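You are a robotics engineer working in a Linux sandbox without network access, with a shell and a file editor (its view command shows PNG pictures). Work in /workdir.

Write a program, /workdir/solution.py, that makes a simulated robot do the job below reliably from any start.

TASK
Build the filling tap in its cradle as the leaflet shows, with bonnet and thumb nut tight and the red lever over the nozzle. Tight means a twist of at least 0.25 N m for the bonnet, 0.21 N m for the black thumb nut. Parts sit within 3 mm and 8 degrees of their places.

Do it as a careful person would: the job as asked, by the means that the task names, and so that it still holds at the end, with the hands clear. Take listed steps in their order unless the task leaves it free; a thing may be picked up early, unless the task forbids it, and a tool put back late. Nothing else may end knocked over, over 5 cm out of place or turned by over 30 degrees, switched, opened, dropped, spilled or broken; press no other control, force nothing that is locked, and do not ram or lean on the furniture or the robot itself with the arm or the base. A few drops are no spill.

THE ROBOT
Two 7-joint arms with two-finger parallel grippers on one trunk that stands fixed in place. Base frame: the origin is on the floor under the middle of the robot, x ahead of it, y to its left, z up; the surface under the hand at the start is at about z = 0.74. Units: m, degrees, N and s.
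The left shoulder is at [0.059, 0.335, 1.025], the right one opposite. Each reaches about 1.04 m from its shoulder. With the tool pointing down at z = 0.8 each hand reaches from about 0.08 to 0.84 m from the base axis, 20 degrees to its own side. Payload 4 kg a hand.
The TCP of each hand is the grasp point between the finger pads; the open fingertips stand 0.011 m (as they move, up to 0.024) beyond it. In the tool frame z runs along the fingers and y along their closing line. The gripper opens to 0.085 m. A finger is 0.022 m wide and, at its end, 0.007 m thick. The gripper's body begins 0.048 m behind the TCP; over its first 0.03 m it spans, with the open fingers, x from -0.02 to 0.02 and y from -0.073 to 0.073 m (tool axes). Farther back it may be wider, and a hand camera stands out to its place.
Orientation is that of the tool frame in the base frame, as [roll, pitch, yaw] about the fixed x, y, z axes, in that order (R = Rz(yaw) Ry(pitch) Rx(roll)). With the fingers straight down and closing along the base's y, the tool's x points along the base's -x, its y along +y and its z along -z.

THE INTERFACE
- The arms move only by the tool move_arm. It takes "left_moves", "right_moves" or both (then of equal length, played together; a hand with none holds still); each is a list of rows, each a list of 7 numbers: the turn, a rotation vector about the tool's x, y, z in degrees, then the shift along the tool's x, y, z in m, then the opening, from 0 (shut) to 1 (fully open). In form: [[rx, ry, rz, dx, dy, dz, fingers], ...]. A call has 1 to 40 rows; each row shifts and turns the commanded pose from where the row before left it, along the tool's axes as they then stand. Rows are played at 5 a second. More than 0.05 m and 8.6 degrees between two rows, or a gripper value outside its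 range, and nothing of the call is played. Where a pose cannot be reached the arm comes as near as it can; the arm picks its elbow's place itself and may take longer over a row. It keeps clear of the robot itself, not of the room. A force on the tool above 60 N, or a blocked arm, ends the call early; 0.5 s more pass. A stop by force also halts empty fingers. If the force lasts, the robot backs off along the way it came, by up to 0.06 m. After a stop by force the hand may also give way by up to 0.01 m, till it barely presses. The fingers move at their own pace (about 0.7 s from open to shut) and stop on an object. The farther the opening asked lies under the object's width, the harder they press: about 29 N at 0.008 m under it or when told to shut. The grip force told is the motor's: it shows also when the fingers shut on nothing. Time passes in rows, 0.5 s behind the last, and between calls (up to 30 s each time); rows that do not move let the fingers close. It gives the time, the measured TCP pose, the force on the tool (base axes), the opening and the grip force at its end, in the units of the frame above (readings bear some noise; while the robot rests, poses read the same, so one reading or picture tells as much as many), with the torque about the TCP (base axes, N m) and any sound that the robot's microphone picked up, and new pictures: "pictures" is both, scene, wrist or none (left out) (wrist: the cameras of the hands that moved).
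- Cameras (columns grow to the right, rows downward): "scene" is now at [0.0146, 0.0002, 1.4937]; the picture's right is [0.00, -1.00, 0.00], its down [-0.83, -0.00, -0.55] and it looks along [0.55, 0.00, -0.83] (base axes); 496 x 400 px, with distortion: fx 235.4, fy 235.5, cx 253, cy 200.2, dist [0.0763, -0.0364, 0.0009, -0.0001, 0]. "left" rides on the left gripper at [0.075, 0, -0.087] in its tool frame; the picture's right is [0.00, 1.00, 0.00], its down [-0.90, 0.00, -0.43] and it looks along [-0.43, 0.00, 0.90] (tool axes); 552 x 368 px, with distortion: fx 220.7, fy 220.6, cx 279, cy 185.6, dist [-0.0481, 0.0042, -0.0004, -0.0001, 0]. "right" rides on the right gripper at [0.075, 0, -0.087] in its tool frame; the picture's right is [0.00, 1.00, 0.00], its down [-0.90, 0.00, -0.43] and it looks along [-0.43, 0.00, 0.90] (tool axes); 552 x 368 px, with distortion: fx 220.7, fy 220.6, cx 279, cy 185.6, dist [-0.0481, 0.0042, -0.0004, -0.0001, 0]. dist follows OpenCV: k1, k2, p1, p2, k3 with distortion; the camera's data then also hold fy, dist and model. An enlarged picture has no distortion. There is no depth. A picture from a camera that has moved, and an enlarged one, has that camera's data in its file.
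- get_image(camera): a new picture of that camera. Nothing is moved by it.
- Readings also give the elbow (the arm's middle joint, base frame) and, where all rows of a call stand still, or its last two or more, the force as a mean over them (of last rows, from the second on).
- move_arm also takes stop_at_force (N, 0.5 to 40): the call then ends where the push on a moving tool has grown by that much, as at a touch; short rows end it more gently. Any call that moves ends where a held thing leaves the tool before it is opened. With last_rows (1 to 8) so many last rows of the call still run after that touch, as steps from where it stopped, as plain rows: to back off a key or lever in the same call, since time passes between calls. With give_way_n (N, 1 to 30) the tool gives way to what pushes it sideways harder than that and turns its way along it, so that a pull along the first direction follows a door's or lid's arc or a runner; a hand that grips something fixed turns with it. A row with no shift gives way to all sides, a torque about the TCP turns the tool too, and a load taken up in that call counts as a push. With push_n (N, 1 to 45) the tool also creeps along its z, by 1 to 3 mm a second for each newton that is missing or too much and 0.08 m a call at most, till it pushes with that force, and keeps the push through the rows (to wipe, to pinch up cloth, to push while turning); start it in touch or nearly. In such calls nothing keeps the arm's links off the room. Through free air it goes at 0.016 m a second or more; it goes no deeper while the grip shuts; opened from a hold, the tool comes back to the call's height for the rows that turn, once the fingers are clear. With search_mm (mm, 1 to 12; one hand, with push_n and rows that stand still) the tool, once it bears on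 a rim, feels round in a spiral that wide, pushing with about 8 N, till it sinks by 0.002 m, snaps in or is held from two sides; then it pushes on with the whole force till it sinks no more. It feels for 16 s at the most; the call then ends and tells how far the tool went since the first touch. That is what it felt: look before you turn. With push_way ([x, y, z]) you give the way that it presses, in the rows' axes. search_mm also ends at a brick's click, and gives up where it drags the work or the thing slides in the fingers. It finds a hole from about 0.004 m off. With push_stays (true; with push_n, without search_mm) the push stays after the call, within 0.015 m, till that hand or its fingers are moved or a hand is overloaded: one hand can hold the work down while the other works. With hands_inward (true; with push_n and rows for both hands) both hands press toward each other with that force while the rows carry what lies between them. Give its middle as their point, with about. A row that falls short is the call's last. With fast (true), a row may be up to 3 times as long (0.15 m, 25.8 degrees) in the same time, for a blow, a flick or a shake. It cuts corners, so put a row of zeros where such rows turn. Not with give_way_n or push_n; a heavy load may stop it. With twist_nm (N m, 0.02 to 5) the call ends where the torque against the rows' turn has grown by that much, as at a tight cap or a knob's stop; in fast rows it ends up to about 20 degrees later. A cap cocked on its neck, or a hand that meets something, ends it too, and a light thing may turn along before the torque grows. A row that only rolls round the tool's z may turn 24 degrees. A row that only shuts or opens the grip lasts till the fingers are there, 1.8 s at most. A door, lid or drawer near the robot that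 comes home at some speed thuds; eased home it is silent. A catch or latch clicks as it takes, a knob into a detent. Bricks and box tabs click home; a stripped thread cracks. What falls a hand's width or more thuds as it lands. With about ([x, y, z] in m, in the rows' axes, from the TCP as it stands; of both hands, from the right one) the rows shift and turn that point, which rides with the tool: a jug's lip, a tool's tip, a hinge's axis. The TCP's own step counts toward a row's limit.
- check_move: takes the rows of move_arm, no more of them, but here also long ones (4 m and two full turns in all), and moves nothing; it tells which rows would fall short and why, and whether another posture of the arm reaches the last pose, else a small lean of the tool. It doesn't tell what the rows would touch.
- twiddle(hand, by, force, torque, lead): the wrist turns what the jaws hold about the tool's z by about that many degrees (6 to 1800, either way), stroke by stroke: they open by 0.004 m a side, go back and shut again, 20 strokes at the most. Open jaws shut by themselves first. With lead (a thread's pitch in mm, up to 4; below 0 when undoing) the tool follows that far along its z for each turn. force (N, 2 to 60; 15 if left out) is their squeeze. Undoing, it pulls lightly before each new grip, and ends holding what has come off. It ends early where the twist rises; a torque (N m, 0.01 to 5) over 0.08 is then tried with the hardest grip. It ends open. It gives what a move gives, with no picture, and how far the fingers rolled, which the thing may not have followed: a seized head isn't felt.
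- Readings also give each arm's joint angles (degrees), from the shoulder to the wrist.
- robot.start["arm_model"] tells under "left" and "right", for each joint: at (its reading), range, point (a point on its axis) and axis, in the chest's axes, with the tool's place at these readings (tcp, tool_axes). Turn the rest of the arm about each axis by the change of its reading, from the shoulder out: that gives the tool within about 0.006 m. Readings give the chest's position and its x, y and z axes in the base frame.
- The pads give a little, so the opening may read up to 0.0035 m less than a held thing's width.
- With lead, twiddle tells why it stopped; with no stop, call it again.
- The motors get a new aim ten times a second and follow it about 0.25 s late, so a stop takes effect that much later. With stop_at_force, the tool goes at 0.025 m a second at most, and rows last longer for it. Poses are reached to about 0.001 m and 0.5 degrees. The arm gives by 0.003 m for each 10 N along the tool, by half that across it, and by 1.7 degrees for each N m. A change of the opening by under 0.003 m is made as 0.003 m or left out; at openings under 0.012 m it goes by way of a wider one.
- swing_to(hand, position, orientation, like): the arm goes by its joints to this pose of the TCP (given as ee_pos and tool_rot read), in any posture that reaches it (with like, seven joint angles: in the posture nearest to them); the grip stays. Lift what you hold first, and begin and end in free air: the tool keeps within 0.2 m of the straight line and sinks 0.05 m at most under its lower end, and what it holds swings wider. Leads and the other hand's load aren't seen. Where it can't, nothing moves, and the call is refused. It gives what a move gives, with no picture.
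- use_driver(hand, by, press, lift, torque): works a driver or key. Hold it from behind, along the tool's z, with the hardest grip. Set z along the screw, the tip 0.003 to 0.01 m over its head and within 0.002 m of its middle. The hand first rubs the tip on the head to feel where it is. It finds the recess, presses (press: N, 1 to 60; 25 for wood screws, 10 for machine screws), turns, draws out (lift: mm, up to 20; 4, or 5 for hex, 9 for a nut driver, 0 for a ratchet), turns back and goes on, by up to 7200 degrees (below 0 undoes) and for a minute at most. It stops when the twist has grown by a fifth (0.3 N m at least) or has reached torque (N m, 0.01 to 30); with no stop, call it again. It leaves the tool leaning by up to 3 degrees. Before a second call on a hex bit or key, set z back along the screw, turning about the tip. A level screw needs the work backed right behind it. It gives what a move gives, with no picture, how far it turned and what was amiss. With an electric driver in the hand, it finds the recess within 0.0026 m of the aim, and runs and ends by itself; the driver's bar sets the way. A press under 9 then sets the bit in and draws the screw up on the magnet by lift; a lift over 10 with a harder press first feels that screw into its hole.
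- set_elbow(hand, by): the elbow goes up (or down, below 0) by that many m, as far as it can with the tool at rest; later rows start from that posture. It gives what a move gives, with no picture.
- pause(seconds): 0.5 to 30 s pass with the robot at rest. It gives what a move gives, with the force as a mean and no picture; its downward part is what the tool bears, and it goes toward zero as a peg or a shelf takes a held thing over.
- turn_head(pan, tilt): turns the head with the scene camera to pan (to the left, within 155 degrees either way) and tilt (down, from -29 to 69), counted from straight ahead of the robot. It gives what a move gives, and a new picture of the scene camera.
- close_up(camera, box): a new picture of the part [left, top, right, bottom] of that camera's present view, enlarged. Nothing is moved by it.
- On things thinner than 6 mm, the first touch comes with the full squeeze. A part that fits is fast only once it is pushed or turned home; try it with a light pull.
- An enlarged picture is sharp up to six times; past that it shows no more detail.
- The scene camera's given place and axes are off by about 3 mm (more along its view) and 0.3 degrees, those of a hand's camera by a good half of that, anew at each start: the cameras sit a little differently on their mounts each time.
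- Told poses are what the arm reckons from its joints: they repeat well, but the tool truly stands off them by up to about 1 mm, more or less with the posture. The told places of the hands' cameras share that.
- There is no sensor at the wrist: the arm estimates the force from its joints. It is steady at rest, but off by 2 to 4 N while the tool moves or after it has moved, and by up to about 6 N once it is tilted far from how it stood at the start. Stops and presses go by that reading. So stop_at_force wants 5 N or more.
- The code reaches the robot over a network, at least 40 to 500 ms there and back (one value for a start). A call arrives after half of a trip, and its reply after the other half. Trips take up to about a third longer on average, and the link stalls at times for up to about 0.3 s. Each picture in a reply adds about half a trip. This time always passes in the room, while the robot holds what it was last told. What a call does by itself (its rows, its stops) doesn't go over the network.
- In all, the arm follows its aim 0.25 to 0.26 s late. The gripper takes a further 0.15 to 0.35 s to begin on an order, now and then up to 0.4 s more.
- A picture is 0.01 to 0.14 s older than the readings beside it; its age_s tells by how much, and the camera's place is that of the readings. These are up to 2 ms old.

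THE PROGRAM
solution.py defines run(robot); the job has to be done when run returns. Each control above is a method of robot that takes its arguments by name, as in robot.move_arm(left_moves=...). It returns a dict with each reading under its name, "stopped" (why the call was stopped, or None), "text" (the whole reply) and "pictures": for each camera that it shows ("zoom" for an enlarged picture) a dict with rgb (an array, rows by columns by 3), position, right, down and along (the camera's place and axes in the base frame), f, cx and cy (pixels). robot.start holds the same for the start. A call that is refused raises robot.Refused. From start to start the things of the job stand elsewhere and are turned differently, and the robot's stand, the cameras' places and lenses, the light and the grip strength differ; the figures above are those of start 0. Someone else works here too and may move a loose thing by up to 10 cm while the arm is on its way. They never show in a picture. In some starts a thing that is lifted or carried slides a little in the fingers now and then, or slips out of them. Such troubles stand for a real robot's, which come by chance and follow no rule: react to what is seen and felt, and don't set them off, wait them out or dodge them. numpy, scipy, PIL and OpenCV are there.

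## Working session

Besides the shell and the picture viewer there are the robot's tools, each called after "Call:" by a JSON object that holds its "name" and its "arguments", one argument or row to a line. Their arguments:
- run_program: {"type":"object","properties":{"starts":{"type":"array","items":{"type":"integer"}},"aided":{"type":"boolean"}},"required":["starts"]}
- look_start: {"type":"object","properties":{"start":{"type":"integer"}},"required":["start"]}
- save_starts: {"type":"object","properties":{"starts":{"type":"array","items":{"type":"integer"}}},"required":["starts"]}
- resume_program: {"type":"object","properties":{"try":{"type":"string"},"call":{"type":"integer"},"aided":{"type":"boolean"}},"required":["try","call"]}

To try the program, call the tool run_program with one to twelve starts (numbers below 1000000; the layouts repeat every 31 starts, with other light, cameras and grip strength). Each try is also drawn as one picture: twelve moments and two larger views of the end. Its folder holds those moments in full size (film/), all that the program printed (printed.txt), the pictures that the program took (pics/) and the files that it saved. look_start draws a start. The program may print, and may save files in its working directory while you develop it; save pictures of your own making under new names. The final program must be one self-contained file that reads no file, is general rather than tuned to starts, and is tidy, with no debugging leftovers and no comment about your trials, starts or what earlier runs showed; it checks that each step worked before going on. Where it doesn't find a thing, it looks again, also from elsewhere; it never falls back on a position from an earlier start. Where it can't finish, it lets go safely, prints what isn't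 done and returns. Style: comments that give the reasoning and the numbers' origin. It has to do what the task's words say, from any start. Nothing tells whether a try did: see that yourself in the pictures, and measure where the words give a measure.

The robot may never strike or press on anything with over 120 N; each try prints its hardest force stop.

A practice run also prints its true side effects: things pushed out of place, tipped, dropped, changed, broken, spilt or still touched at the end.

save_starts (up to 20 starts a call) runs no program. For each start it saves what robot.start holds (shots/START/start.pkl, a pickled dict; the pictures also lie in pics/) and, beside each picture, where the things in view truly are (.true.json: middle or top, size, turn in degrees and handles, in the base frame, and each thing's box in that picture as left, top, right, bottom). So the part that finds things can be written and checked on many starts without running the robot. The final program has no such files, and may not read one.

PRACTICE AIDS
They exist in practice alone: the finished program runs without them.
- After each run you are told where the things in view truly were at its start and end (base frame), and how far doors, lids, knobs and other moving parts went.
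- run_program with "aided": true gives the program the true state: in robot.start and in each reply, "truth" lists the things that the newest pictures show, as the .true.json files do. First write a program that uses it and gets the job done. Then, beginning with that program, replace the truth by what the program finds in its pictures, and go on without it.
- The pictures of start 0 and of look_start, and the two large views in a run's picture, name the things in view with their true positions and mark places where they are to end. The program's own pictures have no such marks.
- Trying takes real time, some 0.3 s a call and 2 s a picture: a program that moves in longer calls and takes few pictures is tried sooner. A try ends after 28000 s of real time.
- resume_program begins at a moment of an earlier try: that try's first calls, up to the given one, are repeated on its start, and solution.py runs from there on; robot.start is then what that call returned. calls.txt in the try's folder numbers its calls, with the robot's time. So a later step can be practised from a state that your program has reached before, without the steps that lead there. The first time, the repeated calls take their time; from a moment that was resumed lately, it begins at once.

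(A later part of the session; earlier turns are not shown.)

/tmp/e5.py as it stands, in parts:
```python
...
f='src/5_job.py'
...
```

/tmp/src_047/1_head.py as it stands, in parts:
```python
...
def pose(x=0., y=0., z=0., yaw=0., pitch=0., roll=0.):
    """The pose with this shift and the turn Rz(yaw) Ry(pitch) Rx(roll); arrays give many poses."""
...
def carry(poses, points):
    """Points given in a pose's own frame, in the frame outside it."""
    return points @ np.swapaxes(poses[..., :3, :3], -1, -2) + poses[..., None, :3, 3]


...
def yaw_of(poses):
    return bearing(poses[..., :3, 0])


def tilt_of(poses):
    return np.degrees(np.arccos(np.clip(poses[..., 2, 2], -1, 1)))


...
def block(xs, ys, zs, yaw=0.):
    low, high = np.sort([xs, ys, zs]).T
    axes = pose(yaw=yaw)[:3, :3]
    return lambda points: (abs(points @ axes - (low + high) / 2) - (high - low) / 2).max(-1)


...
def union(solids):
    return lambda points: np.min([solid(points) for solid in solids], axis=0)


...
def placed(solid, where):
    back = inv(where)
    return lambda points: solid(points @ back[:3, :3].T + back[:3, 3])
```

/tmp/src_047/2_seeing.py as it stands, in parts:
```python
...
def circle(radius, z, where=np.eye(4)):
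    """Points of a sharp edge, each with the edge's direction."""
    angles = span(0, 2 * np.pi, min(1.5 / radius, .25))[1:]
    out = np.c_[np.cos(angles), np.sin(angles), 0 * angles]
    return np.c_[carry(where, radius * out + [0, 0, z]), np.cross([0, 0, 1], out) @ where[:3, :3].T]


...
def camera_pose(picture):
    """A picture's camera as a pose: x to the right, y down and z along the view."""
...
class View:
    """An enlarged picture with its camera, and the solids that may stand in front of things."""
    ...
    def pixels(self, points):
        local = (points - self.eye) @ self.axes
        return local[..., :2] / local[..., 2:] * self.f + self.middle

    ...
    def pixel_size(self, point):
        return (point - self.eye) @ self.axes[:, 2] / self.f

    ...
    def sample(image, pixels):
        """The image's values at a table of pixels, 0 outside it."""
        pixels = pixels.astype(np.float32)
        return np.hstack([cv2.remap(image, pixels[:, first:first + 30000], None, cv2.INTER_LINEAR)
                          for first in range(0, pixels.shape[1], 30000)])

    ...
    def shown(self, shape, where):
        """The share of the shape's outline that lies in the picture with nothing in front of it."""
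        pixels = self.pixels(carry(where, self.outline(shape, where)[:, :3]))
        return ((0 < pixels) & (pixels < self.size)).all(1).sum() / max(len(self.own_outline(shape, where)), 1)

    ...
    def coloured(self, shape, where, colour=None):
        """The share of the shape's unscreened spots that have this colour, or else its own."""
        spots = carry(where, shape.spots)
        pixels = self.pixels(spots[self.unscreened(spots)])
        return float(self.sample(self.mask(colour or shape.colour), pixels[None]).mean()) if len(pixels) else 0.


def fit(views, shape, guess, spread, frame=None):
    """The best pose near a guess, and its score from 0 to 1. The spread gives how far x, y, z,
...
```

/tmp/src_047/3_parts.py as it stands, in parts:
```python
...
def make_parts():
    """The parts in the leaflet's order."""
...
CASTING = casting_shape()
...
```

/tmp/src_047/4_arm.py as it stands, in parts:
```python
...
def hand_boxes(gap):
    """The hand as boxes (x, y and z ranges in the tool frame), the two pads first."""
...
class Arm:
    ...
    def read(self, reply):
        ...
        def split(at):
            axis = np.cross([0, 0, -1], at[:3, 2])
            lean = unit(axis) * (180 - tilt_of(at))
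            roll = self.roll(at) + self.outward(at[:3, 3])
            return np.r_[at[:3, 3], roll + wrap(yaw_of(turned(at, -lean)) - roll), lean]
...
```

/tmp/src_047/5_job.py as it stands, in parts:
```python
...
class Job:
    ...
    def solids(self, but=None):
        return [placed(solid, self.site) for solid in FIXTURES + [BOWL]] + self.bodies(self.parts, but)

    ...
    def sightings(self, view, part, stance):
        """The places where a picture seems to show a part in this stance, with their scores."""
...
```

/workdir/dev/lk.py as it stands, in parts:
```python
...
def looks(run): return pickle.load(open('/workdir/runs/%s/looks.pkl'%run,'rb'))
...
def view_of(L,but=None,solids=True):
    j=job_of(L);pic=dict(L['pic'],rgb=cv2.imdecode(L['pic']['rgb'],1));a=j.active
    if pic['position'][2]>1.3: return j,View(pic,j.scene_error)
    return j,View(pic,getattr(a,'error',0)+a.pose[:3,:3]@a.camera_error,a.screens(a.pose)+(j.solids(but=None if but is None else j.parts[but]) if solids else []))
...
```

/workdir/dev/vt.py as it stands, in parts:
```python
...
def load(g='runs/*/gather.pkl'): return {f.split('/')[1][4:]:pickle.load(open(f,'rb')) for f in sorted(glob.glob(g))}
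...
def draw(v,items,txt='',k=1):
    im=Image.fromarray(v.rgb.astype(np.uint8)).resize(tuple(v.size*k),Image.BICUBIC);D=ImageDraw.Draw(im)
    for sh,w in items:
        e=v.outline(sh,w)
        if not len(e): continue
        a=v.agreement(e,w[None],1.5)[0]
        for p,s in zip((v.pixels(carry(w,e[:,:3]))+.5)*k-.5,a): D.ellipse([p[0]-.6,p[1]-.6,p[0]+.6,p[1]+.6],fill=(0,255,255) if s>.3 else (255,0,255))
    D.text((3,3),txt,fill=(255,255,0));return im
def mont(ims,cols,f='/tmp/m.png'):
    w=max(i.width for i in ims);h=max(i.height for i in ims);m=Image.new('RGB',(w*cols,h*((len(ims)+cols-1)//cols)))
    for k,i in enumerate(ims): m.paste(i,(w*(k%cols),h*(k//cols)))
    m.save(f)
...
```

View /tmp/m.png

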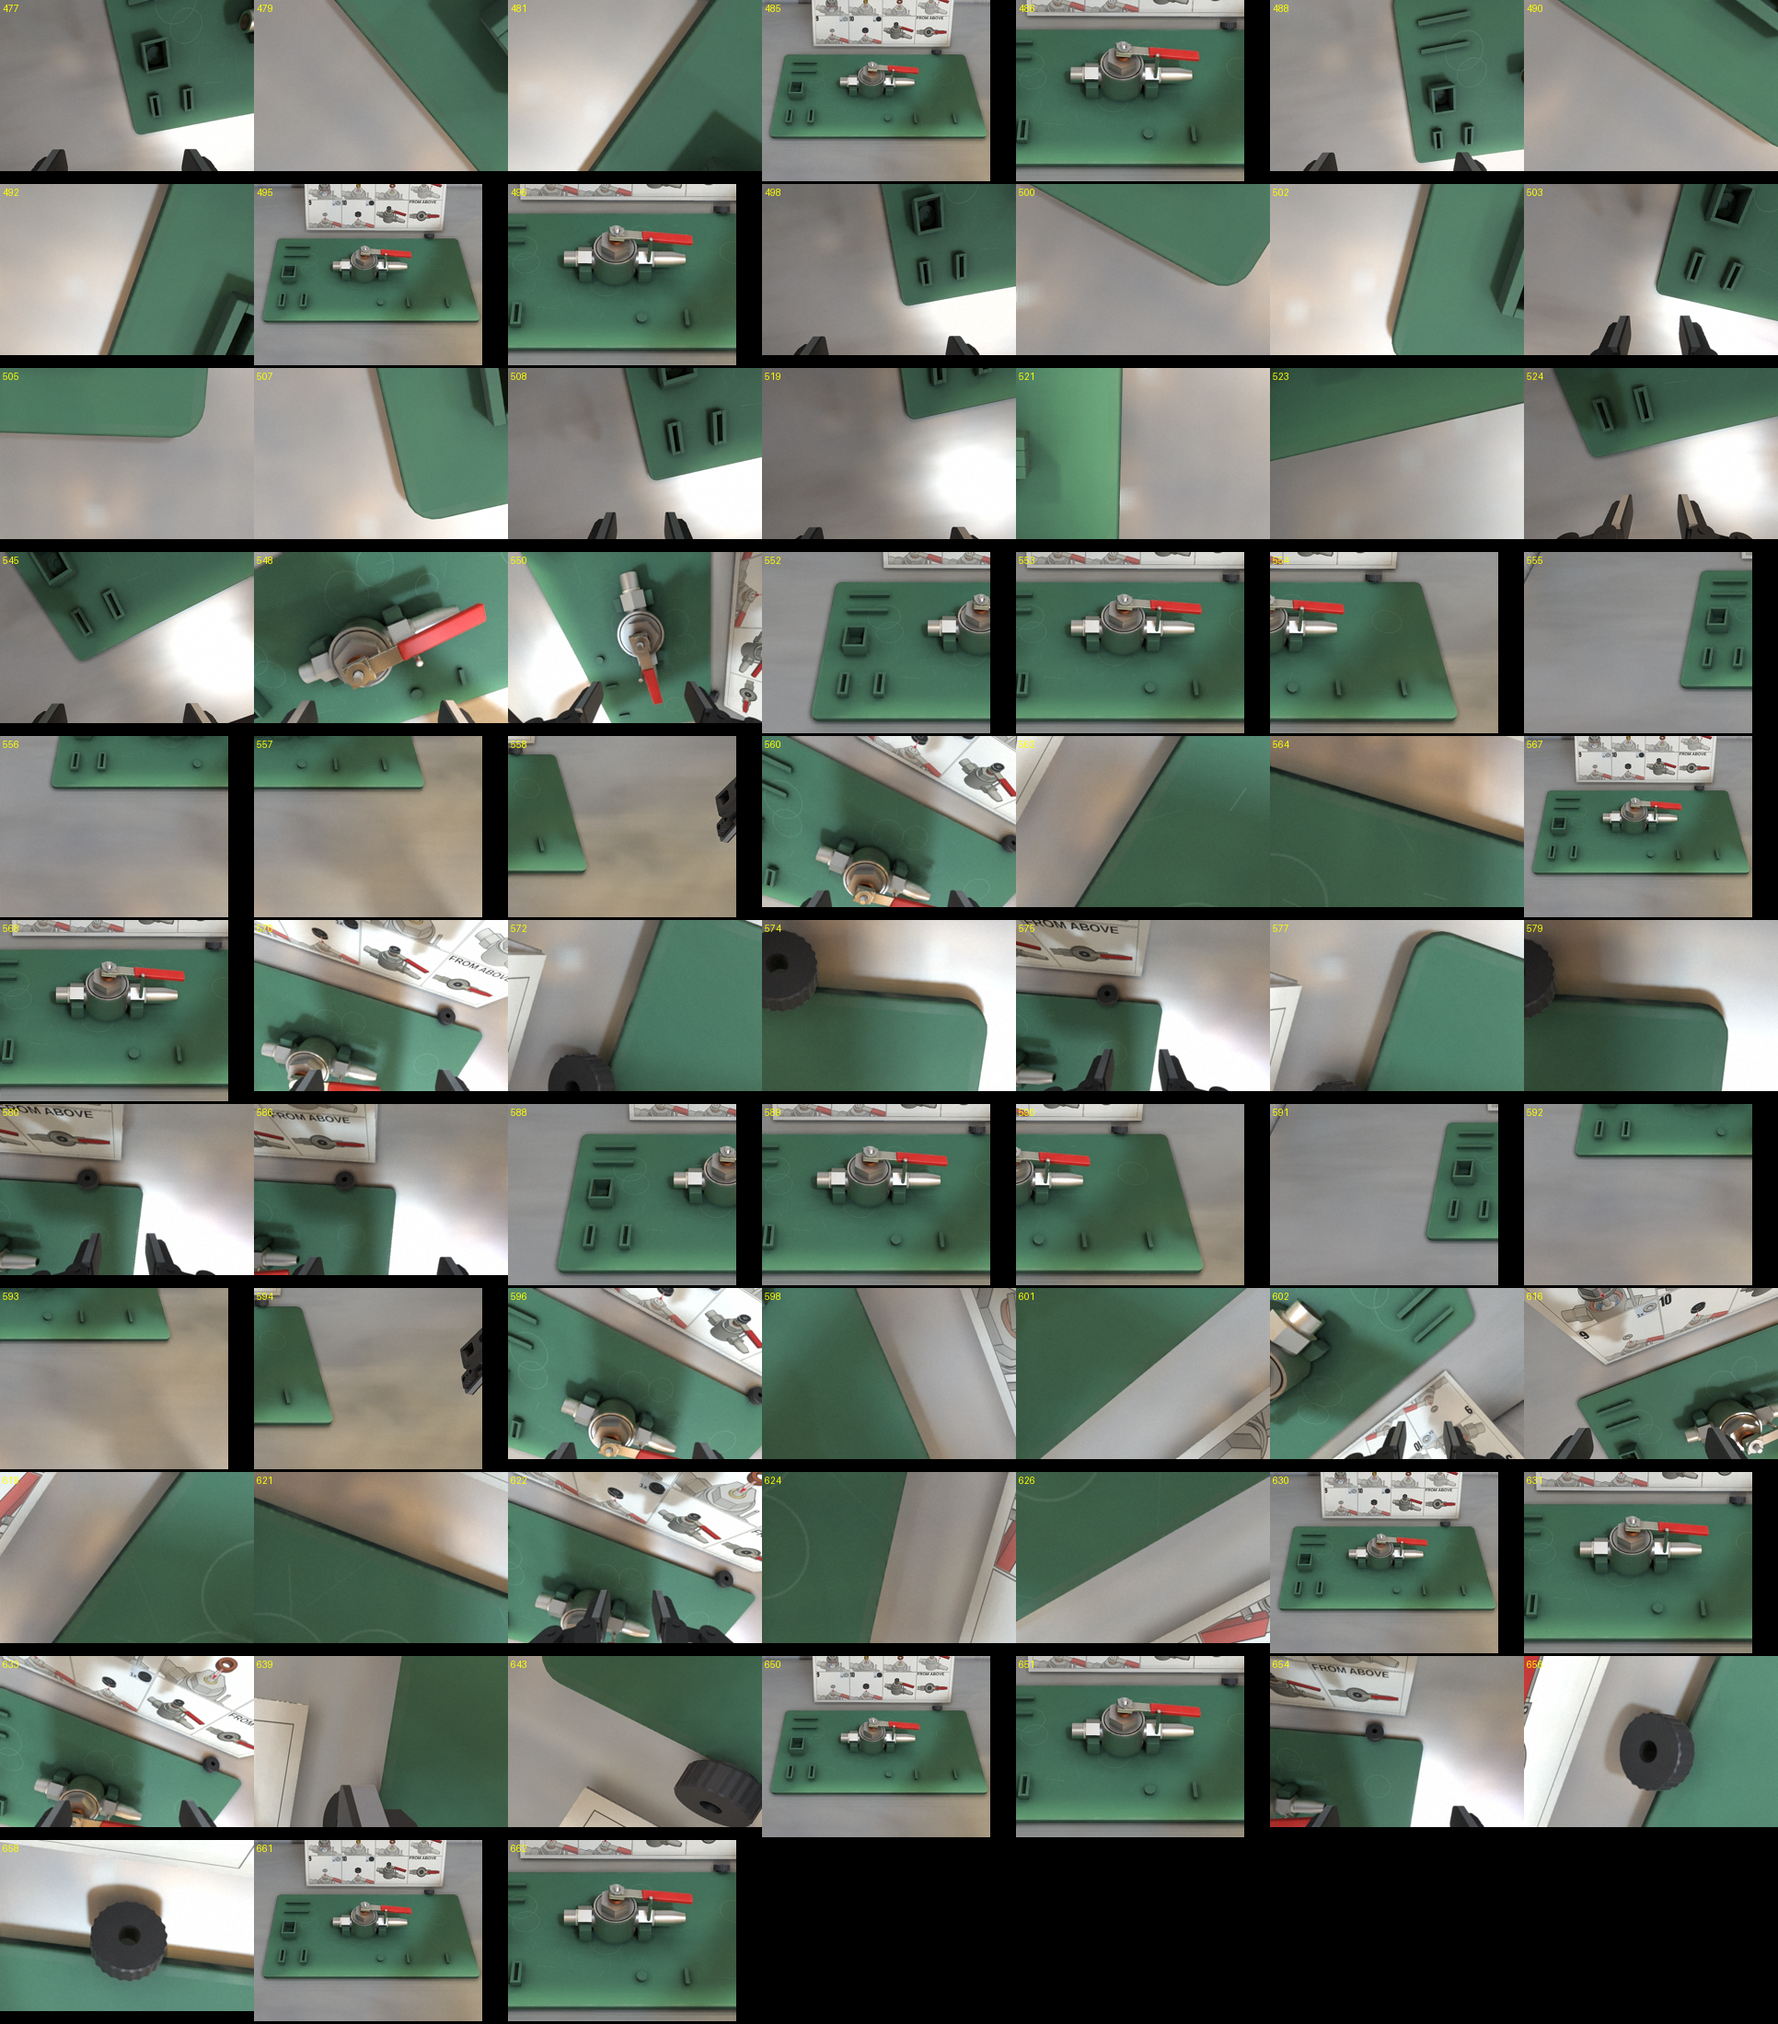

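```bash
cd /workdir && cat dev/spy.py; cat dev/lk.py; cat dev/multi.py; cat dev/offplan.py; cat mk.sh; ls runs/*/looks.pkl | wc -l; ls -d runs/* | wc -l; cat runs/047_start27/pics/656_zoom.json; nproc
```

```text
import pickle, time, traceback, os
from PIL import Image, ImageDraw
np.set_printoptions(precision=2,suppress=True,linewidth=220)
class D: pass
D.f=None;D.truth={};D.calls=0;D.clock=0;D.job=None;D.depth=0;D.looks=[];D.n=0;D.t0=time.time();D.last=None;D.states={};D.tag=''
STATE=None;STOP=None;ENTRY=None
def log(*a):
    if D.f is None: D.f=open('dev_log.txt','w')
    print('%4d %6.1f %5.0f'%(D.calls,D.clock,time.time()-D.t0),' '*D.depth,*a,file=D.f,flush=True)
def six(w):
    if w is None: return None
    e=Rotation.from_matrix(w[:3,:3]).as_euler('ZYX',degrees=True);return np.r_[w[:3,3],e]
def rel(w): return None if w is None else six(w if D.job.site is None else inv(D.job.site)@w)
class Spy:
    def __init__(s,r): s.r=r;s.note(r.start)
    def note(s,rep):
        D.clock=rep.get('clock',D.clock);k=0;D.last=rep
        for t in rep.get('truth',[]) or []:
            n=t['name']
            if n=='seat ring': n+=str(k);k+=1
            D.truth[n]=dict(t,at=D.calls)
    def __getattr__(s,n):
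        a=getattr(s.r,n)
        if not callable(a) or n=='Refused': return a
        def f(**k):
            rep=a(**k);D.calls+=1;s.note(rep)
            t=rep['text'];extra=t.split('clock')[0].strip()[:260].replace('\n',' ')
            snd=[l for l in t.split('\n') if 'sound' in l.lower() or 'heard' in l.lower()]
            if n!='close_up':
                side=k.get('hand') or ('left' if 'left_moves' in k else 'right');A=[x for x in D.job.arms if x.side==side][0]
                ro,pi,ya=rep[side+'_tool_rot'];P=pose(*1000*np.array(rep[side+'_ee_pos']),ya,pi,ro)
                if D.job.casting is not None: P=inv(D.job.casting)@pose(*A.error)@P
                log('.',n,side[0],len(k.get(side+'_moves',[])),{x:k[x] for x in k if x in('stop_at_force','push_n','twist_nm','search_mm','by','torque')},
                    'tcp',P[:3,3],'h %.1f lean %.1f'%(yaw_of(P),180-tilt_of(P)),'gap %.1f'%(1000*rep[side+'_finger_gap']),'F',np.array(rep[side+'_force']),'Mz %.2f'%rep[side+'_moment'][2],
                    'J',np.array(rep[side+'_joint angles']).round().astype(int),'STOP '+str(rep['stopped'])[:110].replace('stopped in ','').replace('the force on the tool','F').replace('the commanded pose is now the measured one','') if rep['stopped'] else '',extra if not rep['stopped'] else '',*snd)
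            return rep
        return f
def truths(*names):
    c=D.truth.get('valve casting')
    if not c: return
    C=pose(*1000*np.array(c['centre'][:2]),750,c['yaw'])@pose(x=-16.5)
    for n,t in D.truth.items():
        if 'yaw' in t and t['at']>=D.calls-3 and any(x in n for x in names):
            log('  TRUE',n,(inv(C)@[*1000*np.array(t['centre']),1])[:3],'yaw',wrap(t['yaw']-c['yaw']),'tilt',t['tilt'],'z',1000*np.array(t['foot_top_z'])-750,'cast',c['yaw'])
def snapshot(j):
    return dict(site=j.site,err=j.scene_error,active=j.active and j.active.side,casting=j.casting,parts=[(p.where,p.built,[p.upright,*p.fallen].index(p.stance)) for p in j.parts],
        arms=[dict(error=a.error,camera_error=a.camera_error,held=a.held,opening=a.opening,load=a.load and j.parts.index(a.load),pose=a.pose,gap=a.gap) for a in j.arms],
        lens=j.lens and {k:v for k,v in j.lens.items() if k!='rgb'})
def restore(j,s):
    j.site=s['site'];j.scene_error=s['err'];j.lens=dict(s['lens'],rgb=np.zeros((400,496,3)))
    j.active={a.side:a for a in j.arms}.get(s['active'])
    j.casting=s['casting']
    for p,(w,b,f) in zip(j.parts,s['parts']): p.where,p.built,p.stance=w,b,[p.upright,*p.fallen][f]
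    for a,d in zip(j.arms,s['arms']):
        a.pose=a.aim=pose(*d['error'])@a.pose;a.error,a.camera_error,a.held,a.opening=d['error'],d['camera_error'],d['held'],d['opening'];a.load=None if d['load'] is None else j.parts[d['load']]
def shape_name(sh):
    for p in D.job.parts:
        if p.shape is sh: return p.name
    return {id(CASTING):'CASTING',id(BALL):'BALL',id(SLOT):'SLOT',id(BOARD_EDGE):'BOARD'}.get(id(sh),'other')
def overlay(v,sh,w,txt):
    im=Image.fromarray(v.rgb.astype(np.uint8));d=ImageDraw.Draw(im);e=v.outline(sh,w)
    if len(e):
        for p,s in zip(v.pixels(carry(w,e[:,:3])),v.agreement(e,w[None],1.5)[0]): d.ellipse([p[0]-.7,p[1]-.7,p[0]+.7,p[1]+.7],fill=(0,255,255) if s>.3 else (255,0,255))
    d.text((3,15),txt,fill=(255,255,0));return im
_fit=fit
def fit(views,shape,guess,spread,frame=None):
    w,s=_fit(views,shape,guess,spread,frame)
    if D.tag!='search':
        D.n+=1;n=shape_name(shape);log('fit#%d'%D.n,n,'%.2f'%s,rel(w),'spread',spread,'pics',[v.index for v in views])
        for k,v in enumerate(views): overlay(v,shape,w,'%s %s %.2f'%(D.tag,n,s)).save('f%03d_%d_%s.jpg'%(D.n,k,D.tag),quality=80)
    return w,s
_init=View.__init__
def init(self,picture,*a,**k):
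    _init(self,picture,*a,**k);self.index=len(D.looks)
    D.looks.append(dict(pic=dict(picture,rgb=cv2.imencode('.png',picture['rgb'])[1]),state=snapshot(D.job),tag=D.tag,call=D.calls,truth=D.last.get('truth')))
View.__init__=init
def trace(cls,name):
    fn=cls.__dict__.get(name)
    if fn is None: return
    static=isinstance(fn,staticmethod);fn=fn.__func__ if static else fn
    def show(x):
        if isinstance(x,Part): return x.name
        if isinstance(x,Arm): return x.side
        if isinstance(x,np.ndarray): return str(rel(x)) if x.shape==(4,4) else '%s'%(x if x.size<7 else x.shape,)
        if isinstance(x,(list,tuple)): return '['+', '.join(show(y) for y in x[:5])+']'
        return '%.2f'%x if isinstance(x,float) else str(x)[:30]
    def g(*a,**k):
        args=a if static else a[1:]
        if name in('fit_part','screw','insert','set_lever','settle'):
            D.states[D.calls]=(name,show(args),snapshot(D.job));pickle.dump(D.states,open('states.pkl','wb'))
            if STOP and name=='fit_part' and D.job.parts.index(args[0])>=STOP: raise SystemExit
        lost=[p for p in D.job.loose() if p.where is None];t0=time.process_time()
        if name not in('plan','search','survey'): log('>',name,show([x for x in args if not callable(x) and not isinstance(x,Place)]))
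        D.depth+=1;old,D.tag=D.tag,name
        try: r=fn(*a,**k)
        except Trouble as e: D.depth-=1;D.tag=old;log('TROUBLE',name,e);raise
        D.depth-=1;D.tag=old
        if r is not None and name!='fetch': log('<',name,six(r) if name=='look_at_tap' else show([r[0],r[1][:2],time.process_time()-t0] if name=='plan' else r))
        if name=='search' and lost: log('  found %.0fs'%(time.process_time()-t0),*['%s %s%s;'%(p.name.split()[-1],None if p.where is None else rel(p.where)[:4].round().astype(int),' FALLEN'*[p.upright,*p.fallen].index(p.stance)) for p in lost])
        if name=='calibrate': log('  casting',six(D.job.casting),'camera',args[0].camera_error,'error',args[0].error,'scene',D.job.scene_error)
        if name=='check_hold': log('  held',six(args[0].held))
        if name in('look_at_tap','inspect','check_hold'):
            p=args[0].load if name=='check_hold' else args[0];truths(p.name.split()[-1] if 'seat' not in p.name else 'seat',*(['ball'] if name=='look_at_tap' else []),*(['red lever'] if p.lead else []))
        return r
    setattr(cls,name,staticmethod(g) if static else g)
for n in 'search_tap follow_board find_board calibrate search survey inspect fetch bring check_hold insert look_at_tap screw line_up fit_part plan set_lever press set_aside put_down make_room settle drag'.split(): trace(Job,n)
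_jinit=Job.__init__
def jinit(self,robot):
    D.job=self;_jinit(self,robot)
Job.__init__=jinit
_run=run
def run(robot):
    R=Spy(robot)
    try:
        if STATE is None: _run(R)
        else:
            import base64
            st,mounts,call=pickle.loads(base64.b64decode(STATE));D.calls=call
            rep=robot.start
            if 'arm_model' not in rep: rep['arm_model']=mounts['model']
            rep.setdefault('pictures',{})
            for s in('left','right'): rep['pictures'][s]=dict(mounts[s]['lens'],rgb=np.zeros((368,552,3)))
            j=Job(R)
            for a in j.arms: a.mount=mounts[a.side]['mount']
            restore(j,st);ENTRY(j)
    except SystemExit: pass
    except Exception:
        log(traceback.format_exc());print(traceback.format_exc()[-500:])
    j=D.job
    mounts={a.side:dict(mount=a.mount,lens={k:v for k,v in a.lens.items() if k!='rgb'}) for a in j.arms};mounts['model']=robot.start.get('arm_model')
    D.states[D.calls]=('end','',snapshot(j));D.states['mounts']=mounts;pickle.dump(D.states,open('states.pkl','wb'))
    pickle.dump(D.looks,open('looks.pkl','wb'));log('END');print('calls',D.calls,'sim',D.clock,'real %.0f'%(time.time()-D.t0),'built',sum(p.built for p in j.parts))
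exec(open('/workdir/dev/vt.py').read())
exec(open('/workdir/src/5_job.py').read())
class FakeArm:
    def __init__(s,d,parts): s.__dict__.update(d);s.load=None if d['load'] is None else parts[d['load']]
    screens=Arm.screens
def looks(run): return pickle.load(open('/workdir/runs/%s/looks.pkl'%run,'rb'))
def job_of(L):
    s=L['state'];j=Job.__new__(Job);j.parts=make_parts();j.site=s['site'];j.seats,j.stem,j.lever,j.bonnet=j.parts[:2],j.parts[2],j.parts[7],j.parts[4];j.casting=s.get('casting')
    for p,(w,b,*f) in zip(j.parts,s['parts']): p.where,p.built,p.stance=w,b,[p.upright,*p.fallen][f[0] if f else 0]
    j.arms=[FakeArm(d,j.parts) for d in s['arms']];j.active=dict(zip(('right','left') if 'casting' in s else ('left','right'),j.arms)).get(s['active']);j.scene_error=s['err']
    return j
def view_of(L,but=None,solids=True):
    j=job_of(L);pic=dict(L['pic'],rgb=cv2.imdecode(L['pic']['rgb'],1));a=j.active
    if pic['position'][2]>1.3: return j,View(pic,j.scene_error)
    return j,View(pic,getattr(a,'error',0)+a.pose[:3,:3]@a.camera_error,a.screens(a.pose)+(j.solids(but=None if but is None else j.parts[but]) if solids else []))
def truth_of(L,name):
    for t in L['truth'] or []:
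        if t['name']==name: return t
# multi.py RUN:CALL:partindex ... -> /tmp/st.py picking the state by the clock; runs persist(fit_part) for that part
import sys,pickle,base64,re
out={}
for a in sys.argv[1:]:
    run,c,idx=a.split(':');c=int(c);S=pickle.load(open('/workdir/runs/%s/states.pkl'%run,'rb'))
    clock=[float(l.split()[1]) for l in open('/workdir/runs/%s/dev_log.txt'%run) if re.match(r' *%d +[\d.]+ '%c,l)][0]
    out[clock]=(base64.b64encode(pickle.dumps((S[c][2],S['mounts'],c))),int(idx));print(a,clock,S[c][:2])
open('/tmp/st.py','w').write('MULTI=%r\n'%out+'''
_r2=run
def run(robot):
    global STATE,ENTRY
    STATE,idx=MULTI[min(MULTI,key=lambda k:abs(k-robot.start['clock']))]
    def ENTRY(j):
        j.persist(j.parts[idx].name,j.fit_part,j.parts[idx]);j.use(None)
    _r2(robot)
''')
# offline: for random resting places of a part, how many make_room steps until it can go to the tap
exec(open('/workdir/dev/vt.py').read());exec(open('/workdir/src/5_job.py').read())
from multiprocessing import Pool
class R: pass
def job(run,idx):
    r=R();r.start=pickle.load(open('/workdir/shots/12/start.pkl','rb'));j=Job(r)
    S=pickle.load(open('/workdir/runs/%s/states.pkl'%run,'rb'))
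    s=[v[2] for k,v in S.items() if k!='mounts' and v[0]=='fit_part' and sum(p[1] for p in v[2]['parts'])==idx][0]
    j.site,j.casting=s['site'],s['casting']
    for p,(w,b,f) in zip(j.parts,s['parts']): p.where,p.built,p.stance=w,b,[p.upright,*p.fallen][f]
    j.use=lambda arm:arm;j.recover=lambda:None
    return j
class Done(Exception): pass
def trial(a):
    run,idx,st,seed=a;j=job(run,idx);p=j.parts[idx];rng=np.random.default_rng(seed);p.stance=[p.upright,*p.fallen][st]
    for _ in range(999):
        x,y=rng.uniform(*XR),rng.uniform(*YR);yaw=rng.uniform(-180,180) if p is not j.lever or seed%2 else rng.normal(0,10)
        w=j.site@pose(x,y,0,yaw)@p.stance.rest;fl=min(j.floor(w[None,:3,3],p)[0],0);w=raised(w,fl)
        if union(j.solids(but=p)+[placed(RESTS,j.site)])(p.points(w)).min()>1: break
    p.where=w;steps=[]
    def set_aside(part,pf):
        place=pf(part);up=place.stance is part.upright;arm,take,part.where=j.plan_carry(part,part.where,place);held=inv(take)@part.where
        _,(_,down)=j.plan([(raised(place.frame@place.goals@inv(held),place.rise),[]),(place.frame@place.goals@inv(held),place.solids)],part.stance.width+5,[arm])
        part.where,part.stance=raised(down@held,-part.stance.drop*up),place.stance;steps.append(('U' if up else 'S')+('' if part is p else '*'))
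    j.set_aside=set_aside
    class A:
        pose=np.eye(4)
        def __getattr__(s,n): return lambda *a,**k:8
    def drag(part):
        plan=j.plan;j.plan=lambda *a,**k:(A(),plan(*a,**k)[1]);j.go_over=lambda *a:None;lose=part.lose;part.lose=lambda:None
        try: Job.drag(j,part)
        finally: j.plan=plan
        steps.append('D%s'%(inv(j.site)@part.where)[:2,3].round().astype(int))
    j.drag=drag
    t0=time.time()
    for _ in range(7):
        try:
            if p.stance is p.upright:
                with suppress(Blocked): j.plan_carry(p,p.where,j.place_in_tap(p));return (round(x),round(y),round(yaw)),steps,True,time.time()-t0
            j.make_room(p)
        except Blocked: steps.append('X');break
    return (round(x),round(y),round(yaw)),steps,False,time.time()-t0
XR,YR=(-150,180),(-90,90)
if len(sys.argv)>4: XR,YR=(-450,400),(-300,140)
if __name__=='__main__':
    run=sys.argv[1];N=int(sys.argv[3])
    for spec in sys.argv[2].split(','):
        idx,st=map(int,spec.split(':'))
        with Pool(2) as P: res=P.map(trial,[(run,idx,st,s) for s in range(N)],1)
        print(make_parts()[idx].name,st,'ok %d/%d'%(sum(r[2] for r in res),N),'mean steps %.1f'%np.mean([len(r[1]) for r in res]),'t %.0f'%np.mean([r[3] for r in res]))
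        for r in res:
            if not r[2] or len(r[1])>3: print('   ',r[0],*r[1],r[2])
#!/bin/bash
# mk.sh [dev suffix files]: concatenates the program
cd /workdir && cat src/[1-5]_*.py "$@" > solution.py && python3 -m py_compile solution.py && rm -rf __pycache__ && wc -l solution.py
86
131
{"position": [0.7756, -0.291, 0.9837], "right": [-0.9226, -0.3859, 0.0031], "down": [-0.3475, 0.834, 0.4285], "along": [-0.1678, 0.3942, -0.9036], "f": 1313.1, "cx": 281.8, "cy": 447.0, "age_s": 0.047}2
```

```bash
cd /workdir && cat > /tmp/nutcol.py <<'E'
exec(open('/workdir/dev/lk.py').read())
from multiprocessing import Pool
def one(run):
    out=[]
    try: LL=looks(run)
    except Exception as e: return out
    for i,L in enumerate(LL):
        s=L['state']
        if s['site'] is None or 'casting' not in s or len(s['parts'])!=10: continue
        w,b,*f=s['parts'][9]
        if w is None or (i%2 and L['tag']!='look_at_tap'): continue
        try: j,v=view_of(L,but=9)
        except Exception as e: continue
        p=j.parts[9]
        if v.pixel_size(w[:3,3])<=0 or v.shown(p.shape,w)<.8: continue
        w2,sc=fit([v],p.shape,w,(4,4,0,0,0,0))
        if sc<.45: continue
        hsv=cv2.cvtColor(cv2.GaussianBlur(v.rgb,(0,0),1)/255,cv2.COLOR_RGB2HSV)
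        sp=carry(w2,np.vstack([circle(10,2),circle(10,11)])[:,:3])
        val=v.sample(hsv,v.pixels(sp)[None])[0]
        out.append((run,i,L['tag'],L['pic']['position'][2]>1.3,b,sc,np.percentile(val[:,2],[50,80]),np.percentile(val[:,1],80),np.median(hsv[...,2]),np.median(v.rgb)/255))
        if len(out)>14: break
    return out
if __name__=='__main__':
    runs=[f.split('/')[-2] for f in sorted(glob.glob('/workdir/runs/*/looks.pkl'))]
    print(runs)
    with Pool(2) as P: R=sum(P.map(one,runs,1),[])
    pickle.dump(R,open('/tmp/nutcol.pkl','wb'))
    print(len(R))
    a=np.array([[r[6][0],r[6][1],r[7],r[8],r[6][0]/r[8],r[6][1]/r[8],r[5]] for r in R])
    print('v50 v80 s80 med r50 r80 score')
    for q in 0,5,50,90,95,99,100: print(q,np.percentile(a,q,0))
    for k in np.argsort(-a[:,4])[:15]: print(R[k])
E
time python3 /tmp/nutcol.py
```

```text
['024_start31', '024_start34', '024_start38', '027_start31', '027_start33', '027_start34', '027_start37', '027_start38', '027_start40', '029_start31', '029_start49', '030_start32', '030_start37', '030_start38', '030_start39', '030_start46', '031_start32', '031_start33', '031_start34', '031_start35', '031_start36', '031_start38', '031_start41', '031_start46', '032_start35', '033_start35', '034_start35', '035_start38', '035_start39', '035_start42', '035_start43', '035_start44', '035_start45', '035_start47', '035_start48', '036_start63', '036_start69', '036_start71', '036_start73', '036_start75', '036_start78', '036_start79', '036_start80', '036_start81', '036_start82', '037_start71', '038_start71', '039_start32', '039_start38', '039_start39', '039_start43', '039_start44', '039_start45', '039_start47', '039_start49', '039_start50', '039_start51', '040_start35', '040_start43', '040_start49', '040_start50', '040_start63', '041_start111',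 '041_start62', '041_start64', '041_start65', '041_start66', '041_start67', '041_start68', '041_start69', '041_start71', '041_start94', '042_start70', '042_start72', '042_start74', '042_start76', '042_start77', '042_start78', '042_start79', '042_start81', '042_start82', '042_start95', '043_start74', '044_start74', '045_start77', '046_start76']
583
v50 v80 s80 med r50 r80 score
0 [0.09 0.1  0.02 0.22 0.27 0.27 0.45]
5 [0.14 0.15 0.04 0.31 0.34 0.37 0.47]
50 [0.21 0.23 0.11 0.41 0.52 0.55 0.58]
90 [0.3  0.33 0.19 0.51 0.74 0.79 0.67]
95 [0.33 0.36 0.25 0.54 0.8  0.86 0.68]
99 [0.38 0.44 0.39 0.61 0.9  1.01 0.71]
100 [0.49 0.51 0.67 0.73 0.99 1.43 0.72]
('031_start34', 106, 'inspect', np.False_, False, 0.688894269432176, array([0.34, 0.35]), np.float32(0.103971176), np.float32(0.3419431), np.float32(0.3137255))
('041_start65', 84, 'inspect', np.False_, False, 0.6917562694544745, array([0.31, 0.32]), np.float32(0.098849304), np.float32(0.31849623), np.float32(0.27058825))
('039_start39', 114, 'inspect', np.False_, False, 0.6283285622985089, array([0.36, 0.38]), np.float32(0.10198594), np.float32(0.37610522), np.float32(0.30980393))
('039_start47', 48, 'inspect', np.False_, False, 0.6763854173835815, array([0.34, 0.34]), np.float32(0.13033514), np.float32(0.36258587), np.float32(0.30588236))
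('031_start36', 94, 'inspect', np.False_, False, 0.6790696668958033, array([0.28, 0.28]), np.float32(0.105425976), np.float32(0.30487108), np.float32(0.2509804))
('041_start66', 88, 'inspect', np.False_, False, 0.6137854527439048, array([0.24, 0.27]), np.float32(0.11730283), np.float32(0.26993734), np.float32(0.23137255))
('039_start47', 72, 'survey', np.False_, False, 0.5461806860579217, array([0.36, 0.37]), np.float32(0.14994267), np.float32(0.4020627), np.float32(0.34901962))
('039_start44', 116, 'inspect', np.False_, False, 0.6020614195945369, array([0.22, 0.25]), np.float32(0.056854364), np.float32(0.24932417), np.float32(0.20784314))
('039_start39', 56, 'inspect', np.False_, False, 0.5810198327849474, array([0.49, 0.51]), np.float32(0.11889359), np.float32(0.54211116), np.float32(0.46666667))
('035_start39', 62, 'inspect', np.False_, False, 0.5912518620837846, array([0.48, 0.5 ]), np.float32(0.115903154), np.float32(0.53690207), np.float32(0.4627451))
('039_start47', 134, 'survey', np.False_, False, 0.5474149320553333, array([0.34, 0.35]), np.float32(0.11942625), np.float32(0.38086313), np.float32(0.33333334))
('036_start71', 148, 'search_tap', np.False_, False, 0.4721297017946672, array([0.26, 0.41]), np.float32(0.669487), np.float32(0.29690266), np.float32(0.22745098))
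('042_start82', 128, 'inspect', np.False_, False, 0.5776691100704723, array([0.42, 0.43]), np.float32(0.14216876), np.float32(0.4675172), np.float32(0.36078432))
('036_start71', 180, 'search_tap', np.False_, False, 0.4536550617431805, array([0.27, 0.38]), np.float32(0.6319636), np.float32(0.299242), np.float32(0.22745098))
('036_start71', 116, 'search_tap', np.False_, False, 0.46752656545380755, array([0.31, 0.46]), np.float32(0.6570423), np.float32(0.34649262), np.float32(0.25882354))
real	1m49.351s
user	3m26.788s
sys	0m3.867s
```

```bash
cd /workdir && cat > dev/plain.py <<'E'
# offline views of a plain run's pictures
exec(open('/workdir/dev/lk.py').read())
import json
def pic(run,n):
    d=json.load(open('/workdir/runs/%s/pics/%03d_zoom.json'%(run,n)));d['rgb']=np.array(Image.open('/workdir/runs/%s/pics/%03d_zoom.png'%(run,n)).convert('RGB'));return d
MOUNT=np.eye(4);MOUNT[:3,:3]=Rotation.from_matrix(np.array([[0,1,0],[-.9,0,-.43],[-.43,0,.9]]).T).as_matrix();MOUNT[:3,3]=75,0,-87
def pview(run,n,gap=38,err=0):
    d=pic(run,n)
    if d['position'][2]>1.3: return View(d,err)
    tool=camera_pose(d)@inv(MOUNT)
    return View(d,0,[placed(union([block(*r) for r in hand_boxes(gap)[:8]]),tool)])
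def bare_job(site,built):
    j=Job.__new__(Job);j.parts=make_parts();j.site=j.casting=site;j.arms=[];j.active=None
    *j.seats,j.stem,j.gasket,j.bonnet,_,_,j.lever,j.washer,_=j.parts
    for p in j.parts[:built]: p.built=True;p.where=site@p.home
    return j
E
cat > /tmp/t1.py <<'E'
exec(open('/workdir/dev/plain.py').read())
run='047_start27'
g=pose(611,-34.5,750,-90.5)
S=[fit([pview(run,n,60)],CASTING,g,(11,11,0,3,0,0)) for n in (10,12,15)]
for w,s in S: print(w[:3,3],yaw_of(w),s)
site=pose(*np.mean([w[:3,3] for w,s in S],0),np.mean([yaw_of(w) for w,s in S]))
w,s=fit([pview(run,7)],CASTING,site,(11,11,0,0,0,0));err=site[:3,3]-w[:3,3];print(err,s)
pickle.dump((site,err),open('/tmp/site27.pkl','wb'))
j=bare_job(site,9);nut=j.parts[9]
def six(w): 
    w=inv(site)@w;return np.r_[w[:3,3],Rotation.from_matrix(w[:3,:3]).as_euler('ZYX',degrees=True)]
vs=[pview(run,656),pview(run,658)]
w,s=fit(vs,nut.shape,site@pose(201,136,-3,roll=-30),(8,8,6,0,15,15));print('nut',six(w),s,tilt_of(w))
ims=[draw(v,[(nut.shape,w)]) for v in vs]
for n in 38,39,40,435,449,459,477,488,498,519,560,570,575,596:
    v=pview(run,n,85,err);v.screens+=j.solids()
    for st in nut.upright,*nut.fallen:
        f=sorted(j.sightings(v,nut,st),key=lambda e:-e[-1])
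        print(n,st is nut.upright,[(six(e[0])[:4].round(),round(e[2],2),round(v.coloured(nut.shape,e[0]),2)) for e in f[:3]])
        if f and f[0][2]>.36 and len(ims)<12: ims.append(draw(v,[(nut.shape,f[0][0])],'%d %.2f'%(n,f[0][2])))
mont(ims,3)
E
python3 /tmp/t1.py
```

```text
[611.65 -35.74 750.  ] -89.77514040304506 0.5710468871753727
[610.22 -34.55 750.  ] -89.73041451868217 0.45500294512636785
[611.67 -33.29 750.  ] -89.80464389763333 0.5036765582833873
[1.65 0.62 0.  ] 0.5912390352512418
nut [200.97 133.08  -0.02   0.04  -0.23 -39.11] 0.34403153904651385 39.11339109171695
38 True []
38 False [(array([-277.,   52.,    5.,   20.]), np.float64(0.75), 0.96)]
39 True [(array([199., 131.,   0.,   0.]), np.float64(0.2), 1.0), (array([203., 140., -10.,   0.]), np.float64(0.1), 1.0)]
39 False [(array([183.,  20.,  15.,  47.]), np.float64(0.29), 0.43), (array([180.,  24.,  15.,  31.]), np.float64(0.29), 0.41), (array([194., 122.,  15.,  56.]), np.float64(0.27), 1.0)]
40 True [(array([200., 130.,  -0.,   0.]), np.float64(0.23), 1.0), (array([206.,  49.,   0.,   0.]), np.float64(0.22), 0.41), (array([203., 140., -10.,   0.]), np.float64(0.13), 1.0)]
40 False [(array([180.,  24.,  15.,  31.]), np.float64(0.3), 0.41), (array([183.,  20.,  15.,  47.]), np.float64(0.3), 0.43), (array([231.,  10.,  15., 157.]), np.float64(0.3), 0.95)]
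435 True []
435 False [(array([-161., -107.,   15.,   45.]), np.float64(0.82), 1.0)]
449 True []
449 False [(array([-271.,  -11.,    5.,   -3.]), np.float64(0.54), 1.0), (array([-270.,   20.,    5.,    1.]), np.float64(0.54), 1.0), (array([-270., -107.,    5.,   -2.]), np.float64(0.52), 1.0)]
459 True []
459 False [(array([-270.,  -48.,    5.,    1.]), np.float64(0.64), 0.96)]
477 True []
477 False [(array([-270.,   14.,    5.,    1.]), np.float64(0.53), 1.0), (array([-270., -109.,    5.,   -1.]), np.float64(0.52), 1.0), (array([-270.,  -97.,    5.,   -1.]), np.float64(0.5), 1.0)]
488 True [(array([-200.,  -18.,    0.,    0.]), np.float64(0.2), 0.4)]
488 False [(array([-270.,  -79.,    5.,   -0.]), np.float64(0.68), 0.82)]
498 True []
498 False [(array([-270., -108.,    5.,   -0.]), np.float64(0.66), 1.0)]
519 True []
519 False [(array([-192., -161.,    5.,   89.]), np.float64(0.55), 0.52), (array([-224., -161.,    5.,   90.]), np.float64(0.53), 0.76), (array([-224., -161.,    5.,   90.]), np.float64(0.53), 0.76)]
560 True []
560 False [(array([134., 120.,  15.,  89.]), np.float64(0.59), 0.6), (array([-136.,  118.,   15.,   91.]), np.float64(0.56), 1.0), (array([-79., 119.,  15.,  91.]), np.float64(0.55), 1.0)]
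570 True [(array([203., 141., -10.,   0.]), np.float64(0.18), 1.0)]
570 False [(array([-48., 121.,  15.,  98.]), np.float64(0.41), 0.72), (array([242., 121.,  15.,  91.]), np.float64(0.41), 0.88), (array([-79., 120.,  15.,  93.]), np.float64(0.4), 0.79)]
575 True [(array([200., 139., -10.,   0.]), np.float64(0.37), 1.0)]
575 False [(array([307.,  15.,   5.,  21.]), np.float64(0.79), 1.0)]
596 True []
596 False [(array([-112.,  119.,   15.,   91.]), np.float64(0.56), 1.0), (array([ 36., 119.,  15.,  91.]), np.float64(0.55), 1.0), (array([-57., 118.,  15.,  92.]), np.float64(0.54), 1.0)]<sys>:0: UserWarning: Gimbal lock detected. Setting third angle to zero since it is not possible to uniquely determine all angles.
```

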